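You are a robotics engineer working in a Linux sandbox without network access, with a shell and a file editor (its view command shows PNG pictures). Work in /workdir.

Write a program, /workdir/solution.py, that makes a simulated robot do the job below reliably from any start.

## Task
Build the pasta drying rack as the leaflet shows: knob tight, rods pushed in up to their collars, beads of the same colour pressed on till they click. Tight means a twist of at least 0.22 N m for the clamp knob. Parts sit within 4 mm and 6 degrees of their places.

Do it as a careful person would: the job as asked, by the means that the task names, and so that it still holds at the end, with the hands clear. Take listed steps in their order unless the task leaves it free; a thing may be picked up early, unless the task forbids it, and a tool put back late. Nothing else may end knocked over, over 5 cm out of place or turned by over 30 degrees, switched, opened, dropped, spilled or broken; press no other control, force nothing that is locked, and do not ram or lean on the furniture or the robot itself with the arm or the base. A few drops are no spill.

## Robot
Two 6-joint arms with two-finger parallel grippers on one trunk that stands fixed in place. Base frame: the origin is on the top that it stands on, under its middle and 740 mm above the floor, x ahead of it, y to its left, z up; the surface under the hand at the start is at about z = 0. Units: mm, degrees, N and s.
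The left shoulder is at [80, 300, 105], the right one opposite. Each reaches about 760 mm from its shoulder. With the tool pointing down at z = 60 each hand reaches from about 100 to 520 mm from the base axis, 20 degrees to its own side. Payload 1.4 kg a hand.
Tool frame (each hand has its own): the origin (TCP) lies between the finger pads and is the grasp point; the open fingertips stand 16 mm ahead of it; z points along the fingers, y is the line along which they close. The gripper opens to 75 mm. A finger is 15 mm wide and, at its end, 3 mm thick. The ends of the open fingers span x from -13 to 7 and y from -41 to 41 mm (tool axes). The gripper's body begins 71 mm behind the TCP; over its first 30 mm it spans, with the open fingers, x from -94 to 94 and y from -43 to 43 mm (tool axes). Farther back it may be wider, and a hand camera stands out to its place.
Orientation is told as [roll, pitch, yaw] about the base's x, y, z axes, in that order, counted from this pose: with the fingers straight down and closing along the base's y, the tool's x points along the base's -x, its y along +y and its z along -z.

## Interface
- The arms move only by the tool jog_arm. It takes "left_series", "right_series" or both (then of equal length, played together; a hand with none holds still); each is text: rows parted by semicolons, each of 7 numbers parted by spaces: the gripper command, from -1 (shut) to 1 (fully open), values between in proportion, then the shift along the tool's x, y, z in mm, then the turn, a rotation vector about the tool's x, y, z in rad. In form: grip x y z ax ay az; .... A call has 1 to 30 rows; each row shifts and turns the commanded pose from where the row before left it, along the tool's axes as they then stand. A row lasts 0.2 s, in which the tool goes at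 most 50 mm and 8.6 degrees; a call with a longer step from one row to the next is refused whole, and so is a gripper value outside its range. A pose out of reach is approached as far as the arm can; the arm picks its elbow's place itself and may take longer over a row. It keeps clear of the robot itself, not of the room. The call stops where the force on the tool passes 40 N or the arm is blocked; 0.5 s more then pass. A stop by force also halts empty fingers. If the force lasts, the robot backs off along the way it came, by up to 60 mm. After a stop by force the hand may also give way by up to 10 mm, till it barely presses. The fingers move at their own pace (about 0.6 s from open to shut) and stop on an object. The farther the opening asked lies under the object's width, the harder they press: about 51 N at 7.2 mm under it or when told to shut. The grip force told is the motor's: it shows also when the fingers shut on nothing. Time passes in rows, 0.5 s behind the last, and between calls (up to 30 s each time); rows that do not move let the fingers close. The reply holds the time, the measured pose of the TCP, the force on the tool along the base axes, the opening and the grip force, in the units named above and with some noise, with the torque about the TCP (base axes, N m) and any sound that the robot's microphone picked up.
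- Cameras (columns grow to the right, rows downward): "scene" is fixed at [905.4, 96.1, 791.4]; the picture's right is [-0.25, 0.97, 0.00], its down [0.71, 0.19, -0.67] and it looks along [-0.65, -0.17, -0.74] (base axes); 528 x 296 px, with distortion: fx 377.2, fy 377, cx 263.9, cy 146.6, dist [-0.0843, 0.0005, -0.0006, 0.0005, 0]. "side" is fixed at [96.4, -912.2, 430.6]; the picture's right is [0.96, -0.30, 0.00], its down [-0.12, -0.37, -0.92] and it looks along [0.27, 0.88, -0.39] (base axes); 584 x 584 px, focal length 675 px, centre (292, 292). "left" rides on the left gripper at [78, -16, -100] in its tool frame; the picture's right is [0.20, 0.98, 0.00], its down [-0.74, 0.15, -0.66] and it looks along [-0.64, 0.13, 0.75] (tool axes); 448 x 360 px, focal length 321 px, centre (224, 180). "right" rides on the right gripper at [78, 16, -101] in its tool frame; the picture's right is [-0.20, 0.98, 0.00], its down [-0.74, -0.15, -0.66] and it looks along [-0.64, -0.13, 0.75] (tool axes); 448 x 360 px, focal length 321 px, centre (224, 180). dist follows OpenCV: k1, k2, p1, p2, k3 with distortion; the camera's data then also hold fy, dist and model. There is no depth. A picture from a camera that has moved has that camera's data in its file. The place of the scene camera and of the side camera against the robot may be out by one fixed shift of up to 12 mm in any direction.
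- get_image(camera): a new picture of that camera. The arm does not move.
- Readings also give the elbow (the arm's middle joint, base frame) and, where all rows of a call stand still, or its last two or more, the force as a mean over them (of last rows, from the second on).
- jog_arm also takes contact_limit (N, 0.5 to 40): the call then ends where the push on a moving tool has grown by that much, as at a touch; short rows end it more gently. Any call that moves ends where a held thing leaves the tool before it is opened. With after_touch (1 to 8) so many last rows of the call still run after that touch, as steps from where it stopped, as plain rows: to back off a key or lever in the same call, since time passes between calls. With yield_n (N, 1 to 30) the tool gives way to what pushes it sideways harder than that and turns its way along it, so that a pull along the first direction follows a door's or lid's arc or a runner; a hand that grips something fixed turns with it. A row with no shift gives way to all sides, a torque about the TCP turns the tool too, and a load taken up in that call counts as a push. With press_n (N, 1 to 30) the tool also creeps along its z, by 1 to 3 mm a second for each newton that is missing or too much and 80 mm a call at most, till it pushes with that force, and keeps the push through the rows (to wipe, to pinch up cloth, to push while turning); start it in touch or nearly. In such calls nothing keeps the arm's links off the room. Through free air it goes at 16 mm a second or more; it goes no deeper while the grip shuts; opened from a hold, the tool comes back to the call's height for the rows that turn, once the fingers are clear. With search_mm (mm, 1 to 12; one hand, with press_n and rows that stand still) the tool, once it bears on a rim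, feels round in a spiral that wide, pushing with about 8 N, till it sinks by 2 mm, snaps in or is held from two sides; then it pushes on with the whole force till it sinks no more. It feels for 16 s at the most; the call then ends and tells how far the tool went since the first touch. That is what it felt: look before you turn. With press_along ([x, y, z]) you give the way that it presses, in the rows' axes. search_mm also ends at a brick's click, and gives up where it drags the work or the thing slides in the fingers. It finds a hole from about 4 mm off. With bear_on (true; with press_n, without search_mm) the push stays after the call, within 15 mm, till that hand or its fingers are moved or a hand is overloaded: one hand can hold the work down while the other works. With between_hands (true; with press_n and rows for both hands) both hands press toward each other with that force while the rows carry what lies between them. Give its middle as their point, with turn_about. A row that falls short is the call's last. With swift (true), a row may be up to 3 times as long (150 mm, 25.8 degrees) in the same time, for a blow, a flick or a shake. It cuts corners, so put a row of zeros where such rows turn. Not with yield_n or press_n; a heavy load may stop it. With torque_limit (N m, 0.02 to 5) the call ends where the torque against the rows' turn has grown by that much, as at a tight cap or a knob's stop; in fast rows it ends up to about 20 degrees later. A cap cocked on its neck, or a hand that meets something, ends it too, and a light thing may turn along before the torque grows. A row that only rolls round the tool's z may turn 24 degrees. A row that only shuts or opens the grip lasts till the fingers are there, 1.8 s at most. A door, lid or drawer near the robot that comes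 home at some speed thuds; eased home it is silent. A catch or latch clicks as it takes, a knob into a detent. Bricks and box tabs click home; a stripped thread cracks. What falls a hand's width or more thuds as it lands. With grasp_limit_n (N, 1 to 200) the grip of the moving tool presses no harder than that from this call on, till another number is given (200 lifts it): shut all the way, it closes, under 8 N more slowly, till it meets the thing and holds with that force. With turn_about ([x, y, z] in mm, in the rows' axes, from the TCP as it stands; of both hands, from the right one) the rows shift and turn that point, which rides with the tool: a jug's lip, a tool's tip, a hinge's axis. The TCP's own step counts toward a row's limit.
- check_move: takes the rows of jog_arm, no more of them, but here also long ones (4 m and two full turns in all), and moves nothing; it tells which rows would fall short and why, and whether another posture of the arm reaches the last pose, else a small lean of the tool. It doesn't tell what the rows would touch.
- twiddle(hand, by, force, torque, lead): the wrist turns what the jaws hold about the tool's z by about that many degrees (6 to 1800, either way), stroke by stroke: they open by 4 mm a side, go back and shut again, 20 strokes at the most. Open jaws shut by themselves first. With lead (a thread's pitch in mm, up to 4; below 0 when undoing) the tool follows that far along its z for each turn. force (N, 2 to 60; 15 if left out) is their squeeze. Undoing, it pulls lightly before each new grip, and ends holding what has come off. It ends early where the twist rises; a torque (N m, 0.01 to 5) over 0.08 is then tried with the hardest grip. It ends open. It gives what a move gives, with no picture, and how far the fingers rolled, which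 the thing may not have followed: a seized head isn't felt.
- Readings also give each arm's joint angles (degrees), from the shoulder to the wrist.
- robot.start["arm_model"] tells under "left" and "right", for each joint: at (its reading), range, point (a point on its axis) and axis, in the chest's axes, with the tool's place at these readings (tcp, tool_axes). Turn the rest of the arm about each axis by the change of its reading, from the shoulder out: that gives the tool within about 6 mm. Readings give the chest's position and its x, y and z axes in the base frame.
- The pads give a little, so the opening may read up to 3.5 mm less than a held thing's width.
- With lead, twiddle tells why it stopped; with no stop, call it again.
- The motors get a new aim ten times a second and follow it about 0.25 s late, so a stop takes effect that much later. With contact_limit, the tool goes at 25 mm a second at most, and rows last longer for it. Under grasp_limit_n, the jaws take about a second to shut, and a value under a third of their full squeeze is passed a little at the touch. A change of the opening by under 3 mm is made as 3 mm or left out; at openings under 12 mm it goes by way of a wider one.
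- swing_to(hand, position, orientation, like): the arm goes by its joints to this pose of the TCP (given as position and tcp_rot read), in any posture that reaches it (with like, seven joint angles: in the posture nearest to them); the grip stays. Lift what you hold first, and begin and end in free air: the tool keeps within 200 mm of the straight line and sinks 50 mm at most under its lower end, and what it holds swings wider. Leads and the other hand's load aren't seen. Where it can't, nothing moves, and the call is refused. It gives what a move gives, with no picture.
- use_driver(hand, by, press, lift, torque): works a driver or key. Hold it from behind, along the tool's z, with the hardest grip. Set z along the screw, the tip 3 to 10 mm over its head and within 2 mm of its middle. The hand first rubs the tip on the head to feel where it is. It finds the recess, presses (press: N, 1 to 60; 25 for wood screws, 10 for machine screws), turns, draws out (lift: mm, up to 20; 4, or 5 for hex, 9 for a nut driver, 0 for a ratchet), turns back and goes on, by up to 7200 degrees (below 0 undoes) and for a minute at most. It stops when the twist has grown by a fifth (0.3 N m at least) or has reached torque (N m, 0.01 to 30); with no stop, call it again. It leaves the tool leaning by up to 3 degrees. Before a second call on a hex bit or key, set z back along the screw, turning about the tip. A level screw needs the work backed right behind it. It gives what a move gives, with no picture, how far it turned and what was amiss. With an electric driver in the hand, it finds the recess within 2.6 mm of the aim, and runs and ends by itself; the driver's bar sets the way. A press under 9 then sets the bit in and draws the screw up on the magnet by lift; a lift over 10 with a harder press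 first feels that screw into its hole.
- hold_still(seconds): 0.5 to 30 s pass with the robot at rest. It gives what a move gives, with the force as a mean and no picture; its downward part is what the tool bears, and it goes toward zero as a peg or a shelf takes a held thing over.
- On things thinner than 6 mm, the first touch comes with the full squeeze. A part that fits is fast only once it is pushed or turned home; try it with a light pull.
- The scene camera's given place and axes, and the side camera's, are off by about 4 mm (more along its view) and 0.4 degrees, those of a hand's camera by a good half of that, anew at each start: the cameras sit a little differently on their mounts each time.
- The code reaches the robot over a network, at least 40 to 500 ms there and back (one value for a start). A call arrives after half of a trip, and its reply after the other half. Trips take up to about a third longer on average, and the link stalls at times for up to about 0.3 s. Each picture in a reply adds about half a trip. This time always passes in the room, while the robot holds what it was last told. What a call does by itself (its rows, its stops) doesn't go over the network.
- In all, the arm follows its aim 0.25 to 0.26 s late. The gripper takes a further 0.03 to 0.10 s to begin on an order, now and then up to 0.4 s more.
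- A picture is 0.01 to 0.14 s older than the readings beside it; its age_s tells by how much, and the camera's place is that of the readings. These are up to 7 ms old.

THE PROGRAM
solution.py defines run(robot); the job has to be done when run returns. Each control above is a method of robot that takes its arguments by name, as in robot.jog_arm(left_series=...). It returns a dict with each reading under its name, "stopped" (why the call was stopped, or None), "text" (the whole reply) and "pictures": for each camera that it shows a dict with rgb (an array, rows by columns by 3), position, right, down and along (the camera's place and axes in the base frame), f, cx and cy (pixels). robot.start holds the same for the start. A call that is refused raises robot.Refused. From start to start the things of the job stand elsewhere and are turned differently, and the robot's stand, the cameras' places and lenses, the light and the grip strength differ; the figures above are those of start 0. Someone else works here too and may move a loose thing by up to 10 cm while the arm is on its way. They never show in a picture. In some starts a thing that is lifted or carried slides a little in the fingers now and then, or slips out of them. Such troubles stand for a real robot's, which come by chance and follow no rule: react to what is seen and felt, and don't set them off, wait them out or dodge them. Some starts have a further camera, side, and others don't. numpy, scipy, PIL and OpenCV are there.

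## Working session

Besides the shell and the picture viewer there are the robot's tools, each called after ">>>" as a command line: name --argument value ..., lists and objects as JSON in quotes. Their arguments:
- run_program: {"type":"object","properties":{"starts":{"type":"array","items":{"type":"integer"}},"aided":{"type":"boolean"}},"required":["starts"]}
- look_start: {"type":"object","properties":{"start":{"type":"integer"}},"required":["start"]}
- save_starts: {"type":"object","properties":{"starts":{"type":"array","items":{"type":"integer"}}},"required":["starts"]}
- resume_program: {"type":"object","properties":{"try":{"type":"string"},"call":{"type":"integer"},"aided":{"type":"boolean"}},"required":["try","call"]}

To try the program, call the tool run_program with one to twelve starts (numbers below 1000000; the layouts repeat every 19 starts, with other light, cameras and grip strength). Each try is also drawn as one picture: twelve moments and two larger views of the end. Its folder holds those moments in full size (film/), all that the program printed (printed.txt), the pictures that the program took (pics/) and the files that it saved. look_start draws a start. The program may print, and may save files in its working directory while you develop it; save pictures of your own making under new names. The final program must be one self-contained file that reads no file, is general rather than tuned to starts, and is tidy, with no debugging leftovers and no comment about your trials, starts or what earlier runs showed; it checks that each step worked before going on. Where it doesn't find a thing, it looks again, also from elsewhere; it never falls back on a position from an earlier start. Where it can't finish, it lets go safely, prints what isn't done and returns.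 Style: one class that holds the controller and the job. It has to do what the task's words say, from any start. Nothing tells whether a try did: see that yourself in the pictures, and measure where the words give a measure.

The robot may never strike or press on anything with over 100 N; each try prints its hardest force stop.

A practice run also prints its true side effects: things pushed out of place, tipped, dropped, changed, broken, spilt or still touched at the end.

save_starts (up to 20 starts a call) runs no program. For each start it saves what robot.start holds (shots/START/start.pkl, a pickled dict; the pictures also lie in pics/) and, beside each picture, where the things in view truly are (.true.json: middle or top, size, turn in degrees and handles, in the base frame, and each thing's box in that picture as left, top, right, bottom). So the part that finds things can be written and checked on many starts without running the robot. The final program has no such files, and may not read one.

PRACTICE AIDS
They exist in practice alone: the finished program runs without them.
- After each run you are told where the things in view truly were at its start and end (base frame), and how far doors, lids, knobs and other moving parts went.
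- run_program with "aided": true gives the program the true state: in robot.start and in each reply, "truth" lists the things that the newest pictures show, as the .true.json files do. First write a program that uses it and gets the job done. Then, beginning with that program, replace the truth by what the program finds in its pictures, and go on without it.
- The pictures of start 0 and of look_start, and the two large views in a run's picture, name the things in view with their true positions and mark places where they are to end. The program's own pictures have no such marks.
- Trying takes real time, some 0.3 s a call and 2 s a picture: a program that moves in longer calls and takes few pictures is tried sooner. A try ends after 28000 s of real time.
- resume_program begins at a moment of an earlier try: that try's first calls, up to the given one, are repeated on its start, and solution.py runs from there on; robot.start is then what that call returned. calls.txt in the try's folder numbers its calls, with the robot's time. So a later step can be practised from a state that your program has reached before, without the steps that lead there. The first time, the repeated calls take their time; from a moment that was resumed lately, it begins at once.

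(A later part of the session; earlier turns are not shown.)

>>> run_program --starts '[142,161,180,136,128,133,141,130,124,125,126,127]'

```text
start 142: the program ran to its end; ended at 1263 s after 786 calls; force stops 0; side effects: none; picture: runs/040_start142/film.png
truly, at the start (base frame, mm): pasta rack base middle [246.0, -32.0, 15.0], turned 97.0 degrees; pasta rack post middle [415.0, 279.0, 95.0], turned -92.0 degrees; pasta rack beam middle [316.0, 139.0, 29.0], turned 83.0 degrees; clamp disc middle [360.0, 282.0, 22.0], turned -92.0 degrees; red drying rod middle [318.0, -324.0, 29.0], turned 4.0 degrees; yellow drying rod middle [368.0, -320.0, 29.0], turned 4.0 degrees; green drying rod middle [418.0, -316.0, 29.0], turned 4.0 degrees; blue drying rod middle [268.0, -328.0, 29.0], turned 4.0 degrees; clamp knob middle [542.0, 236.0, 15.0], turned 85.0 degrees; red end bead middle [247.0, 211.0, 26.0], turned 157.0 degrees; yellow end bead middle [302.0, 209.0, 26.0], turned 157.0 degrees; green end bead middle [250.0, 286.0, 26.0], turned 157.0 degrees; blue end bead middle [305.0, 284.0, 26.0], turned 157.0 degrees; rod holder middle [343.0, -322.0, 15.0], turned -86.0 degrees; pasta rack parts holder middle [331.0, 198.0, 9.0], turned -92.0 degrees; pasta drying rack leaflet middle [565.0, -40.0, 133.0], turned -90.0 degrees
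truly, at the end (base frame, mm): pasta rack base middle [251.0, -21.0, 15.0], turned 90.0 degrees; pasta rack post middle [251.0, -21.0, 99.0], turned -90.0 degrees; pasta rack beam middle [251.0, -21.0, 151.0], turned -91.0 degrees; clamp disc middle [251.0, -21.0, 170.0], turned -163.0 degrees; red drying rod middle [164.0, -20.0, 150.0], turned 180.0 degrees; yellow drying rod middle [210.0, -20.0, 150.0], turned 0.0 degrees; green drying rod middle [294.0, -22.0, 150.0], turned -1.0 degrees; blue drying rod middle [339.0, -22.0, 150.0], turned 178.0 degrees; clamp knob middle [251.0, -21.0, 191.0], turned 121.0 degrees; red end bead middle [164.0, 99.0, 150.0], turned 6.0 degrees; yellow end bead middle [211.0, 99.0, 150.0], turned 177.0 degrees; green end bead middle [296.0, 97.0, 150.0], turned 177.0 degrees; blue end bead middle [344.0, 97.0, 150.0], turned 4.0 degrees; rod holder middle [343.0, -322.0, 15.0], turned -86.0 degrees; pasta rack parts holder middle [331.0, 198.0, 9.0], turned -92.0 degrees; pasta drying rack leaflet middle [565.0, -40.0, 133.0], turned -90.0 degrees
Trouble: the knob is not where it was
Trouble: the yellow bead is not where it was
Trouble: the yellow bead did not click
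Trouble: the yellow bead did not click
calls 786 pics 212 cpu 177

start 161: the program ran to its end; ended at 1198 s after 681 calls; force stops 0; side effects: none; picture: runs/040_start161/film.png
truly, at the start (base frame, mm): pasta rack base middle [246.0, -32.0, 15.0], turned 97.0 degrees; pasta rack post middle [415.0, 279.0, 95.0], turned -92.0 degrees; pasta rack beam middle [316.0, 139.0, 29.0], turned 83.0 degrees; clamp disc middle [360.0, 282.0, 22.0], turned -92.0 degrees; red drying rod middle [318.0, -324.0, 29.0], turned 4.0 degrees; yellow drying rod middle [368.0, -320.0, 29.0], turned 4.0 degrees; green drying rod middle [418.0, -316.0, 29.0], turned 4.0 degrees; blue drying rod middle [268.0, -328.0, 29.0], turned 4.0 degrees; clamp knob middle [542.0, 236.0, 15.0], turned 85.0 degrees; red end bead middle [247.0, 211.0, 26.0], turned 157.0 degrees; yellow end bead middle [302.0, 209.0, 26.0], turned 157.0 degrees; green end bead middle [250.0, 286.0, 26.0], turned 157.0 degrees; blue end bead middle [305.0, 284.0, 26.0], turned 157.0 degrees; rod holder middle [343.0, -322.0, 15.0], turned -86.0 degrees; pasta rack parts holder middle [331.0, 198.0, 9.0], turned -92.0 degrees; pasta drying rack leaflet middle [565.0, -40.0, 133.0], turned -90.0 degrees
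truly, at the end (base frame, mm): pasta rack base middle [253.0, -21.0, 15.0], turned 91.0 degrees; pasta rack post middle [253.0, -21.0, 99.0], turned -90.0 degrees; pasta rack beam middle [253.0, -21.0, 151.0], turned -91.0 degrees; clamp disc middle [253.0, -21.0, 170.0], turned -160.0 degrees; red drying rod middle [165.0, -21.0, 150.0], turned 0.0 degrees; yellow drying rod middle [211.0, -21.0, 150.0], turned 0.0 degrees; green drying rod middle [295.0, -22.0, 150.0], turned -1.0 degrees; blue drying rod middle [341.0, -22.0, 150.0], turned -1.0 degrees; clamp knob middle [253.0, -21.0, 191.0], turned 126.0 degrees; red end bead middle [166.0, 98.0, 150.0], turned 5.0 degrees; yellow end bead middle [211.0, 98.0, 150.0], turned 2.0 degrees; green end bead middle [297.0, 97.0, 150.0], turned 11.0 degrees; blue end bead middle [344.0, 97.0, 150.0], turned 160.0 degrees; rod holder middle [343.0, -322.0, 15.0], turned -86.0 degrees; pasta rack parts holder middle [331.0, 198.0, 9.0], turned -92.0 degrees; pasta drying rack leaflet middle [565.0, -40.0, 133.0], turned -90.0 degrees
Trouble: the knob is not where it was
calls 681 pics 183 cpu 148

start 180: the program ran to its end; ended at 1351 s after 716 calls; force stops 0; side effects: none; picture: runs/040_start180/film.png
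truly, at the start (base frame, mm): pasta rack base middle [246.0, -32.0, 15.0], turned 97.0 degrees; pasta rack post middle [415.0, 279.0, 95.0], turned -92.0 degrees; pasta rack beam middle [316.0, 139.0, 29.0], turned 83.0 degrees; clamp disc middle [360.0, 282.0, 22.0], turned -92.0 degrees; red drying rod middle [318.0, -324.0, 29.0], turned 4.0 degrees; yellow drying rod middle [368.0, -320.0, 29.0], turned 4.0 degrees; green drying rod middle [418.0, -316.0, 29.0], turned 4.0 degrees; blue drying rod middle [268.0, -328.0, 29.0], turned 4.0 degrees; clamp knob middle [542.0, 236.0, 15.0], turned 85.0 degrees; red end bead middle [247.0, 211.0, 26.0], turned 157.0 degrees; yellow end bead middle [302.0, 209.0, 26.0], turned 157.0 degrees; green end bead middle [250.0, 286.0, 26.0], turned 157.0 degrees; blue end bead middle [305.0, 284.0, 26.0], turned 157.0 degrees; rod holder middle [343.0, -322.0, 15.0], turned -86.0 degrees; pasta rack parts holder middle [331.0, 198.0, 9.0], turned -92.0 degrees; pasta drying rack leaflet middle [565.0, -40.0, 133.0], turned -90.0 degrees
truly, at the end (base frame, mm): pasta rack base middle [252.0, -19.0, 15.0], turned 90.0 degrees; pasta rack post middle [251.0, -20.0, 99.0], turned -90.0 degrees; pasta rack beam middle [251.0, -19.0, 151.0], turned -92.0 degrees; clamp disc middle [251.0, -20.0, 170.0], turned -164.0 degrees; red drying rod middle [164.0, -17.0, 150.0], turned 179.0 degrees; yellow drying rod middle [209.0, -19.0, 150.0], turned -1.0 degrees; green drying rod middle [294.0, -21.0, 150.0], turned -2.0 degrees; blue drying rod middle [339.0, -22.0, 150.0], turned 178.0 degrees; clamp knob middle [251.0, -20.0, 191.0], turned 139.0 degrees; red end bead middle [166.0, 102.0, 150.0], turned 0.0 degrees;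 yellow end bead middle [212.0, 100.0, 150.0], turned 0.0 degrees; green end bead middle [297.0, 98.0, 150.0], turned 0.0 degrees; blue end bead middle [343.0, 97.0, 150.0], turned 30.0 degrees; rod holder middle [344.0, -322.0, 15.0], turned -86.0 degrees; pasta rack parts holder middle [331.0, 198.0, 9.0], turned -92.0 degrees; pasta drying rack leaflet middle [565.0, -40.0, 133.0], turned -90.0 degrees
Trouble: the knob is not where it was
calls 716 pics 186 cpu 159

start 136: the program ran to its end; ended at 1136 s after 651 calls; force stops 0; side effects: none; picture: runs/040_start136/film.png
truly, at the start (base frame, mm): pasta rack base middle [222.0, 3.0, 15.0], turned -91.0 degrees; pasta rack post middle [325.0, 330.0, 95.0], turned -90.0 degrees; pasta rack beam middle [245.0, 165.0, 29.0], turned -90.0 degrees; clamp disc middle [270.0, 330.0, 22.0], turned -90.0 degrees; red drying rod middle [228.0, -234.0, 29.0], turned 0.0 degrees; yellow drying rod middle [278.0, -234.0, 29.0], turned 0.0 degrees; green drying rod middle [328.0, -234.0, 29.0], turned 0.0 degrees; blue drying rod middle [178.0, -234.0, 29.0], turned 0.0 degrees; clamp knob middle [259.0, 269.0, 31.0], turned -164.0 degrees; red end bead middle [160.0, 255.0, 26.0], turned 160.0 degrees; yellow end bead middle [215.0, 255.0, 26.0], turned 160.0 degrees; green end bead middle [160.0, 330.0, 26.0], turned 160.0 degrees; blue end bead middle [215.0, 330.0, 26.0], turned 160.0 degrees; rod holder middle [252.0, -234.0, 15.0], turned -90.0 degrees; pasta rack parts holder middle [245.0, 245.0, 9.0], turned -90.0 degrees; pasta drying rack leaflet middle [465.0, 10.0, 133.0], turned -90.0 degrees
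truly, at the end (base frame, mm): pasta rack base middle [239.0, 9.0, 15.0], turned -89.0 degrees; pasta rack post middle [239.0, 8.0, 99.0], turned -89.0 degrees; pasta rack beam middle [239.0, 8.0, 151.0], turned -90.0 degrees; clamp disc middle [239.0, 8.0, 170.0], turned -129.0 degrees; red drying rod middle [150.0, 8.0, 150.0], turned 0.0 degrees; yellow drying rod middle [196.0, 8.0, 150.0], turned 0.0 degrees; green drying rod middle [281.0, 8.0, 150.0], turned 0.0 degrees; blue drying rod middle [327.0, 7.0, 150.0], turned 179.0 degrees; clamp knob middle [239.0, 8.0, 191.0], turned 28.0 degrees; red end bead middle [151.0, 128.0, 150.0], turned 1.0 degrees; yellow end bead middle [197.0, 127.0, 150.0], turned 1.0 degrees; green end bead middle [280.0, 127.0, 150.0], turned 177.0 degrees; blue end bead middle [329.0, 126.0, 150.0], turned 178.0 degrees; pasta rack parts holder middle [245.0, 245.0, 9.0], turned -90.0 degrees; rod holder middle [252.0, -234.0, 15.0], turned -90.0 degrees; pasta drying rack leaflet middle [465.0, 10.0, 133.0], turned -90.0 degrees
Trouble: no hand can move the green bead
Trouble: no hand can move the green bead
Trouble: no hand can move the green bead
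Trouble: no hand can move the red bead
Trouble: no hand can move the red bead
calls 651 pics 176 cpu 135

start 128: the program ran to its end; ended at 1253 s after 723 calls; force stops 0; side effects: none; picture: runs/040_start128/film.png
truly, at the start (base frame, mm): pasta rack base middle [371.0, -100.0, 15.0], turned -96.0 degrees; pasta rack post middle [461.0, 227.0, 95.0], turned -96.0 degrees; pasta rack beam middle [335.0, 48.0, 29.0], turned -87.0 degrees; clamp disc middle [501.0, 173.0, 18.0], turned 12.0 degrees; red drying rod middle [351.0, -398.0, 29.0], turned 11.0 degrees; yellow drying rod middle [400.0, -388.0, 29.0], turned 11.0 degrees; green drying rod middle [449.0, -378.0, 29.0], turned 11.0 degrees; blue drying rod middle [302.0, -408.0, 29.0], turned 11.0 degrees; clamp knob middle [411.0, 177.0, 31.0], turned -4.0 degrees; red end bead middle [289.0, 169.0, 26.0], turned 154.0 degrees; yellow end bead middle [343.0, 164.0, 26.0], turned 154.0 degrees; green end bead middle [296.0, 244.0, 26.0], turned 154.0 degrees; blue end bead middle [351.0, 238.0, 26.0], turned 154.0 degrees; rod holder middle [375.0, -393.0, 15.0], turned -79.0 degrees; pasta rack parts holder middle [372.0, 151.0, 9.0], turned -96.0 degrees; fountain tower middle [522.0, 290.0, -133.0], turned -90.0 degrees
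truly, at the end (base frame, mm): pasta rack base middle [371.0, -100.0, 15.0], turned -96.0 degrees; pasta rack post middle [371.0, -100.0, 99.0], turned -96.0 degrees; pasta rack beam middle [371.0, -100.0, 151.0], turned -98.0 degrees; clamp disc middle [372.0, -100.0, 170.0], turned 68.0 degrees; red drying rod middle [284.0, -88.0, 150.0], turned -7.0 degrees; yellow drying rod middle [330.0, -94.0, 150.0], turned 172.0 degrees; green drying rod middle [413.0, -106.0, 150.0], turned -7.0 degrees; blue drying rod middle [459.0, -112.0, 150.0], turned 171.0 degrees; clamp knob middle [371.0, -100.0, 191.0], turned -70.0 degrees; red end bead middle [299.0, 30.0, 150.0], turned -6.0 degrees; yellow end bead middle [345.0, 24.0, 150.0], turned 171.0 degrees; green end bead middle [429.0, 12.0, 150.0], turned 172.0 degrees; blue end bead middle [477.0, 5.0, 150.0], turned 171.0 degrees; rod holder middle [375.0, -393.0, 15.0], turned -79.0 degrees; pasta rack parts holder middle [372.0, 151.0, 9.0], turned -96.0 degrees; fountain tower middle [522.0, 290.0, -133.0], turned -90.0 degrees
Trouble: the disc is not where it was
calls 723 pics 198 cpu 145

start 133: the program ran to its end; ended at 1286 s after 637 calls; force stops 0; side effects: none; picture: runs/040_start133/film.png
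truly, at the start (base frame, mm): pasta rack base middle [394.0, -35.0, 15.0], turned 1.0 degrees; pasta rack post middle [475.0, 280.0, 95.0], turned -90.0 degrees; pasta rack beam middle [395.0, 115.0, 29.0], turned -90.0 degrees; clamp disc middle [420.0, 280.0, 22.0], turned -90.0 degrees; red drying rod middle [355.0, -346.0, 29.0], turned 5.0 degrees; yellow drying rod middle [405.0, -342.0, 29.0], turned 5.0 degrees; green drying rod middle [455.0, -337.0, 29.0], turned 5.0 degrees; blue drying rod middle [305.0, -351.0, 29.0], turned 5.0 degrees; clamp knob middle [484.0, 178.0, 31.0], turned 113.0 degrees; red end bead middle [310.0, 205.0, 26.0], turned 160.0 degrees; yellow end bead middle [365.0, 205.0, 26.0], turned 160.0 degrees; green end bead middle [310.0, 280.0, 26.0], turned 160.0 degrees; blue end bead middle [365.0, 280.0, 26.0], turned 160.0 degrees; rod holder middle [379.0, -344.0, 15.0], turned -85.0 degrees; pasta rack parts holder middle [395.0, 195.0, 9.0], turned -90.0 degrees; pasta drying rack leaflet middle [615.0, -40.0, 133.0], turned -90.0 degrees
truly, at the end (base frame, mm): pasta rack base middle [366.0, -65.0, 15.0], turned -92.0 degrees; pasta rack post middle [366.0, -64.0, 99.0], turned 88.0 degrees; pasta rack beam middle [366.0, -64.0, 151.0], turned -93.0 degrees; clamp disc middle [366.0, -65.0, 170.0], turned -146.0 degrees; red drying rod middle [278.0, -59.0, 150.0], turned -3.0 degrees; yellow drying rod middle [324.0, -62.0, 150.0], turned 177.0 degrees; green drying rod middle [408.0, -67.0, 150.0], turned -3.0 degrees; blue drying rod middle [453.0, -70.0, 150.0], turned 175.0 degrees; clamp knob middle [366.0, -64.0, 191.0], turned 0.0 degrees; red end bead middle [283.0, 60.0, 150.0], turned 171.0 degrees;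 yellow end bead middle [329.0, 57.0, 150.0], turned -1.0 degrees; green end bead middle [414.0, 52.0, 150.0], turned 175.0 degrees; blue end bead middle [463.0, 49.0, 150.0], turned 175.0 degrees; rod holder middle [381.0, -344.0, 15.0], turned -85.0 degrees; pasta rack parts holder middle [395.0, 195.0, 9.0], turned -90.0 degrees
calls 637 pics 162 cpu 124

start 141: the program ran to its end; ended at 1120 s after 673 calls; force stops 0; side effects: none; picture: runs/040_start141/film.png
truly, at the start (base frame, mm): pasta rack base middle [304.0, -96.0, 15.0], turned -88.0 degrees; pasta rack post middle [457.0, 221.0, 95.0], turned -92.0 degrees; pasta rack beam middle [338.0, 83.0, 29.0], turned 93.0 degrees; clamp disc middle [402.0, 223.0, 22.0], turned -92.0 degrees; red drying rod middle [356.0, -361.0, 29.0], turned 9.0 degrees; yellow drying rod middle [406.0, -353.0, 29.0], turned 9.0 degrees; green drying rod middle [455.0, -345.0, 29.0], turned 9.0 degrees; blue drying rod middle [307.0, -369.0, 29.0], turned 9.0 degrees; clamp knob middle [487.0, 166.0, 31.0], turned 122.0 degrees; red end bead middle [290.0, 152.0, 26.0], turned 157.0 degrees; yellow end bead middle [344.0, 150.0, 26.0], turned 157.0 degrees; green end bead middle [293.0, 227.0, 26.0], turned 157.0 degrees; blue end bead middle [347.0, 225.0, 26.0], turned 157.0 degrees; rod holder middle [380.0, -357.0, 15.0], turned -81.0 degrees; pasta rack parts holder middle [374.0, 139.0, 9.0], turned -92.0 degrees; pasta drying rack leaflet middle [615.0, -90.0, 133.0], turned -90.0 degrees
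truly, at the end (base frame, mm): pasta rack base middle [303.0, -96.0, 15.0], turned -88.0 degrees; pasta rack post middle [303.0, -96.0, 99.0], turned -89.0 degrees; pasta rack beam middle [303.0, -96.0, 151.0], turned -91.0 degrees; clamp disc middle [304.0, -96.0, 170.0], turned -141.0 degrees; red drying rod middle [215.0, -96.0, 150.0], turned 180.0 degrees; yellow drying rod middle [261.0, -96.0, 150.0], turned -180.0 degrees; green drying rod middle [345.0, -97.0, 150.0], turned -1.0 degrees; blue drying rod middle [391.0, -97.0, 150.0], turned 178.0 degrees; clamp knob middle [303.0, -96.0, 191.0], turned 0.0 degrees; red end bead middle [215.0, 23.0, 150.0], turned 8.0 degrees; yellow end bead middle [261.0, 23.0, 150.0], turned 3.0 degrees; green end bead middle [348.0, 22.0, 150.0], turned 176.0 degrees; blue end bead middle [395.0, 22.0, 150.0], turned 178.0 degrees; rod holder middle [381.0, -357.0, 15.0], turned -81.0 degrees; pasta rack parts holder middle [374.0, 139.0, 9.0], turned -92.0 degrees; pasta drying rack leaflet middle [615.0, -90.0, 133.0], turned -90.0 degrees
Trouble: the blue bead is not where it was
calls 673 pics 181 cpu 119

start 130: the program ran to its end; ended at 1378 s after 700 calls; force stops 0; side effects: none; picture: runs/040_start130/film.png
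truly, at the start (base frame, mm): pasta rack base middle [222.0, -88.0, 15.0], turned -86.0 degrees; pasta rack post middle [363.0, 224.0, 95.0], turned -95.0 degrees; pasta rack beam middle [210.0, 74.0, 29.0], turned -67.0 degrees; clamp disc middle [308.0, 229.0, 22.0], turned -95.0 degrees; red drying rod middle [263.0, -342.0, 29.0], turned -2.0 degrees; yellow drying rod middle [313.0, -344.0, 29.0], turned -2.0 degrees; green drying rod middle [363.0, -346.0, 29.0], turned -2.0 degrees; blue drying rod middle [213.0, -340.0, 29.0], turned -2.0 degrees; clamp knob middle [353.0, 122.0, 31.0], turned -25.0 degrees; red end bead middle [192.0, 163.0, 26.0], turned 155.0 degrees; yellow end bead middle [247.0, 158.0, 26.0], turned 155.0 degrees; green end bead middle [198.0, 238.0, 26.0], turned 155.0 degrees; blue end bead middle [253.0, 233.0, 26.0], turned 155.0 degrees; rod holder middle [288.0, -343.0, 15.0], turned -92.0 degrees; pasta rack parts holder middle [276.0, 146.0, 9.0], turned -95.0 degrees; pasta drying rack leaflet middle [515.0, -90.0, 133.0], turned -90.0 degrees
truly, at the end (base frame, mm): pasta rack base middle [260.0, -76.0, 15.0], turned -91.0 degrees; pasta rack post middle [259.0, -76.0, 99.0], turned -91.0 degrees; pasta rack beam middle [259.0, -75.0, 151.0], turned -92.0 degrees; clamp disc middle [259.0, -75.0, 170.0], turned -149.0 degrees; red drying rod middle [171.0, -74.0, 150.0], turned 179.0 degrees; yellow drying rod middle [217.0, -75.0, 150.0], turned 179.0 degrees; green drying rod middle [301.0, -77.0, 150.0], turned -1.0 degrees; blue drying rod middle [347.0, -78.0, 150.0], turned 177.0 degrees; clamp knob middle [259.0, -76.0, 191.0], turned -130.0 degrees; red end bead middle [173.0, 46.0, 150.0], turned 0.0 degrees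; yellow end bead middle [218.0, 44.0, 150.0], turned 1.0 degrees; green end bead middle [303.0, 42.0, 150.0], turned 0.0 degrees; blue end bead middle [352.0, 41.0, 150.0], turned -1.0 degrees; rod holder middle [287.0, -343.0, 15.0], turned -92.0 degrees; pasta rack parts holder middle [276.0, 146.0, 9.0], turned -95.0 degrees; pasta drying rack leaflet middle [515.0, -90.0, 133.0], turned -90.0 degrees
calls 700 pics 183 cpu 144

start 124: the program ran to its end; ended at 992 s after 612 calls; force stops 0; side effects: none; picture: runs/040_start124/film.png
truly, at the start (base frame, mm): pasta rack base middle [278.0, 11.0, 15.0], turned -81.0 degrees; pasta rack post middle [407.0, 335.0, 95.0], turned -87.0 degrees; pasta rack beam middle [337.0, 165.0, 29.0], turned -87.0 degrees; clamp disc middle [352.0, 331.0, 22.0], turned -87.0 degrees; red drying rod middle [299.0, -261.0, 29.0], turned 11.0 degrees; yellow drying rod middle [348.0, -252.0, 29.0], turned 11.0 degrees; green drying rod middle [397.0, -243.0, 29.0], turned 11.0 degrees; blue drying rod middle [250.0, -271.0, 29.0], turned 11.0 degrees; clamp knob middle [382.0, 228.0, 31.0], turned -102.0 degrees; red end bead middle [247.0, 250.0, 26.0], turned 163.0 degrees; yellow end bead middle [301.0, 253.0, 26.0], turned 163.0 degrees; green end bead middle [242.0, 325.0, 26.0], turned 163.0 degrees; blue end bead middle [297.0, 328.0, 26.0], turned 163.0 degrees; pasta rack parts holder middle [332.0, 245.0, 9.0], turned -87.0 degrees; rod holder middle [323.0, -257.0, 15.0], turned -79.0 degrees; pasta drying rack leaflet middle [565.0, 10.0, 133.0], turned -90.0 degrees
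truly, at the end (base frame, mm): pasta rack base middle [278.0, 11.0, 15.0], turned -82.0 degrees; pasta rack post middle [278.0, 11.0, 99.0], turned -82.0 degrees; pasta rack beam middle [278.0, 11.0, 151.0], turned -83.0 degrees; clamp disc middle [279.0, 10.0, 170.0], turned -148.0 degrees; red drying rod middle [191.0, 0.0, 150.0], turned 8.0 degrees; yellow drying rod middle [237.0, 5.0, 150.0], turned -173.0 degrees; green drying rod middle [320.0, 15.0, 150.0], turned 7.0 degrees; blue drying rod middle [366.0, 21.0, 150.0], turned -174.0 degrees; clamp knob middle [278.0, 11.0, 191.0], turned 142.0 degrees; red end bead middle [176.0, 118.0, 150.0], turned 8.0 degrees; yellow end bead middle [221.0, 123.0, 150.0], turned 10.0 degrees; green end bead middle [307.0, 134.0, 150.0], turned -178.0 degrees; blue end bead middle [353.0, 139.0, 150.0], turned 8.0 degrees; rod holder middle [324.0, -257.0, 15.0], turned -79.0 degrees; pasta rack parts holder middle [332.0, 245.0, 9.0], turned -87.0 degrees
calls 612 pics 161 cpu 103

start 125: the program ran to its end; ended at 1267 s after 658 calls; force stops 0; side effects: none; picture: runs/040_start125/film.png
truly, at the start (base frame, mm): pasta rack base middle [370.0, -91.0, 15.0], turned -85.0 degrees; pasta rack post middle [452.0, 232.0, 95.0], turned -91.0 degrees; pasta rack beam middle [371.0, 67.0, 29.0], turned -90.0 degrees; clamp disc middle [397.0, 232.0, 22.0], turned -90.0 degrees; red drying rod middle [369.0, -388.0, 29.0], turned -3.0 degrees; yellow drying rod middle [419.0, -390.0, 29.0], turned -3.0 degrees; green drying rod middle [469.0, -392.0, 29.0], turned -3.0 degrees; blue drying rod middle [319.0, -385.0, 29.0], turned -3.0 degrees; clamp knob middle [389.0, 142.0, 31.0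], turned 39.0 degrees; red end bead middle [286.0, 158.0, 26.0], turned 159.0 degrees; yellow end bead middle [341.0, 158.0, 26.0], turned 159.0 degrees; green end bead middle [287.0, 233.0, 26.0], turned 159.0 degrees; blue end bead middle [342.0, 233.0, 26.0], turned 159.0 degrees; pasta rack parts holder middle [371.0, 147.0, 9.0], turned -90.0 degrees; rod holder middle [393.0, -389.0, 15.0], turned -93.0 degrees; pasta drying rack leaflet middle [615.0, -90.0, 133.0], turned -90.0 degrees
truly, at the end (base frame, mm): pasta rack base middle [370.0, -91.0, 15.0], turned -85.0 degrees; pasta rack post middle [369.0, -91.0, 99.0], turned -86.0 degrees; pasta rack beam middle [369.0, -91.0, 151.0], turned -86.0 degrees; clamp disc middle [370.0, -91.0, 170.0], turned -137.0 degrees; red drying rod middle [281.0, -96.0, 150.0], turned 4.0 degrees; yellow drying rod middle [328.0, -94.0, 150.0], turned 4.0 degrees; green drying rod middle [411.0, -89.0, 150.0], turned 3.0 degrees; blue drying rod middle [457.0, -85.0, 150.0], turned -177.0 degrees; clamp knob middle [369.0, -91.0, 191.0], turned -59.0 degrees; red end bead middle [273.0, 22.0, 150.0], turned 5.0 degrees; yellow end bead middle [319.0, 25.0, 150.0], turned 5.0 degrees; green end bead middle [406.0, 30.0, 150.0], turned 3.0 degrees; blue end bead middle [451.0, 34.0, 150.0], turned 4.0 degrees; rod holder middle [393.0, -389.0, 15.0], turned -93.0 degrees; pasta rack parts holder middle [371.0, 147.0, 9.0], turned -90.0 degrees; pasta drying rack leaflet middle [615.0, -90.0, 133.0], turned -90.0 degrees
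Trouble: the green bead is not where it was
calls 658 pics 172 cpu 111

start 126: the program ran to its end; ended at 1121 s after 628 calls; force stops 0; side effects: none; picture: runs/040_start126/film.png
truly, at the start (base frame, mm): pasta rack base middle [348.0, -32.0, 15.0], turned -86.0 degrees; pasta rack post middle [475.0, 280.0, 95.0], turned -90.0 degrees; pasta rack beam middle [395.0, 115.0, 29.0], turned -90.0 degrees; clamp disc middle [417.0, 291.0, 22.0], turned 14.0 degrees; red drying rod middle [359.0, -285.0, 29.0], turned 4.0 degrees; yellow drying rod middle [409.0, -281.0, 29.0], turned 4.0 degrees; green drying rod middle [459.0, -278.0, 29.0], turned 4.0 degrees; blue drying rod middle [309.0, -288.0, 29.0], turned 4.0 degrees; clamp knob middle [468.0, 179.0, 31.0], turned 144.0 degrees; red end bead middle [310.0, 205.0, 26.0], turned 160.0 degrees; yellow end bead middle [365.0, 205.0, 26.0], turned 160.0 degrees; green end bead middle [310.0, 280.0, 26.0], turned 160.0 degrees; blue end bead middle [365.0, 280.0, 26.0], turned 160.0 degrees; rod holder middle [383.0, -283.0, 15.0], turned -86.0 degrees; pasta rack parts holder middle [395.0, 195.0, 9.0], turned -90.0 degrees; pasta drying rack leaflet middle [615.0, -40.0, 133.0], turned -90.0 degrees
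truly, at the end (base frame, mm): pasta rack base middle [348.0, -32.0, 15.0], turned -86.0 degrees; pasta rack post middle [348.0, -32.0, 99.0], turned -87.0 degrees; pasta rack beam middle [348.0, -32.0, 151.0], turned -88.0 degrees; clamp disc middle [348.0, -32.0, 170.0], turned -53.0 degrees; red drying rod middle [260.0, -36.0, 150.0], turned 3.0 degrees; yellow drying rod middle [307.0, -34.0, 150.0], turned -178.0 degrees; green drying rod middle [390.0, -31.0, 150.0], turned 3.0 degrees; blue drying rod middle [437.0, -29.0, 150.0], turned 2.0 degrees; clamp knob middle [348.0, -32.0, 191.0], turned 21.0 degrees; red end bead middle [254.0, 83.0, 150.0], turned 8.0 degrees; yellow end bead middle [302.0, 85.0, 150.0], turned 4.0 degrees; green end bead middle [385.0, 88.0, 150.0], turned 4.0 degrees; blue end bead middle [433.0, 90.0, 150.0], turned 173.0 degrees; rod holder middle [384.0, -283.0, 15.0], turned -86.0 degrees; pasta rack parts holder middle [395.0, 195.0, 9.0], turned -90.0 degrees
calls 628 pics 167 cpu 99

start 127: the program ran to its end; ended at 1309 s after 613 calls; force stops 0; side effects: none; picture: runs/040_start127/film.png
truly, at the start (base frame, mm): pasta rack base middle [305.0, -79.0, 15.0], turned -90.0 degrees; pasta rack post middle [418.0, 250.0, 95.0], turned -88.0 degrees; pasta rack beam middle [266.0, 73.0, 29.0], turned -99.0 degrees; clamp disc middle [417.0, 85.0, 22.0], turned 97.0 degrees; red drying rod middle [308.0, -393.0, 29.0], turned -9.0 degrees; yellow drying rod middle [357.0, -401.0, 29.0], turned -9.0 degrees; green drying rod middle [407.0, -409.0, 29.0], turned -9.0 degrees; blue drying rod middle [259.0, -385.0, 29.0], turned -9.0 degrees; clamp knob middle [423.0, 159.0, 31.0],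 turned -71.0 degrees; red end bead middle [255.0, 170.0, 26.0], turned 162.0 degrees; yellow end bead middle [310.0, 171.0, 26.0], turned 162.0 degrees; green end bead middle [253.0, 245.0, 26.0], turned 162.0 degrees; blue end bead middle [308.0, 246.0, 26.0], turned 162.0 degrees; rod holder middle [332.0, -397.0, 15.0], turned -99.0 degrees; pasta rack parts holder middle [340.0, 162.0, 9.0], turned -88.0 degrees; pasta drying rack leaflet middle [565.0, -90.0, 133.0], turned -90.0 degrees
truly, at the end (base frame, mm): pasta rack base middle [305.0, -78.0, 15.0], turned -90.0 degrees; pasta rack post middle [305.0, -78.0, 99.0], turned -91.0 degrees; pasta rack beam middle [305.0, -78.0, 151.0], turned -92.0 degrees; clamp disc middle [306.0, -78.0, 170.0], turned 56.0 degrees; red drying rod middle [217.0, -75.0, 150.0], turned 178.0 degrees; yellow drying rod middle [263.0, -77.0, 150.0], turned 178.0 degrees; green drying rod middle [347.0, -80.0, 150.0], turned -2.0 degrees; blue drying rod middle [393.0, -82.0, 150.0], turned 176.0 degrees; clamp knob middle [305.0, -78.0, 191.0], turned 167.0 degrees; red end bead middle [221.0, 44.0, 150.0], turned 177.0 degrees; yellow end bead middle [268.0, 42.0, 150.0], turned 177.0 degrees; green end bead middle [352.0, 39.0, 150.0], turned 174.0 degrees; blue end bead middle [400.0, 37.0, 150.0], turned -1.0 degrees; rod holder middle [333.0, -397.0, 15.0], turned -99.0 degrees; pasta rack parts holder middle [340.0, 162.0, 9.0], turned -88.0 degrees; pasta drying rack leaflet middle [565.0, -90.0, 133.0], turned -90.0 degrees
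calls 613 pics 161 cpu 97
```

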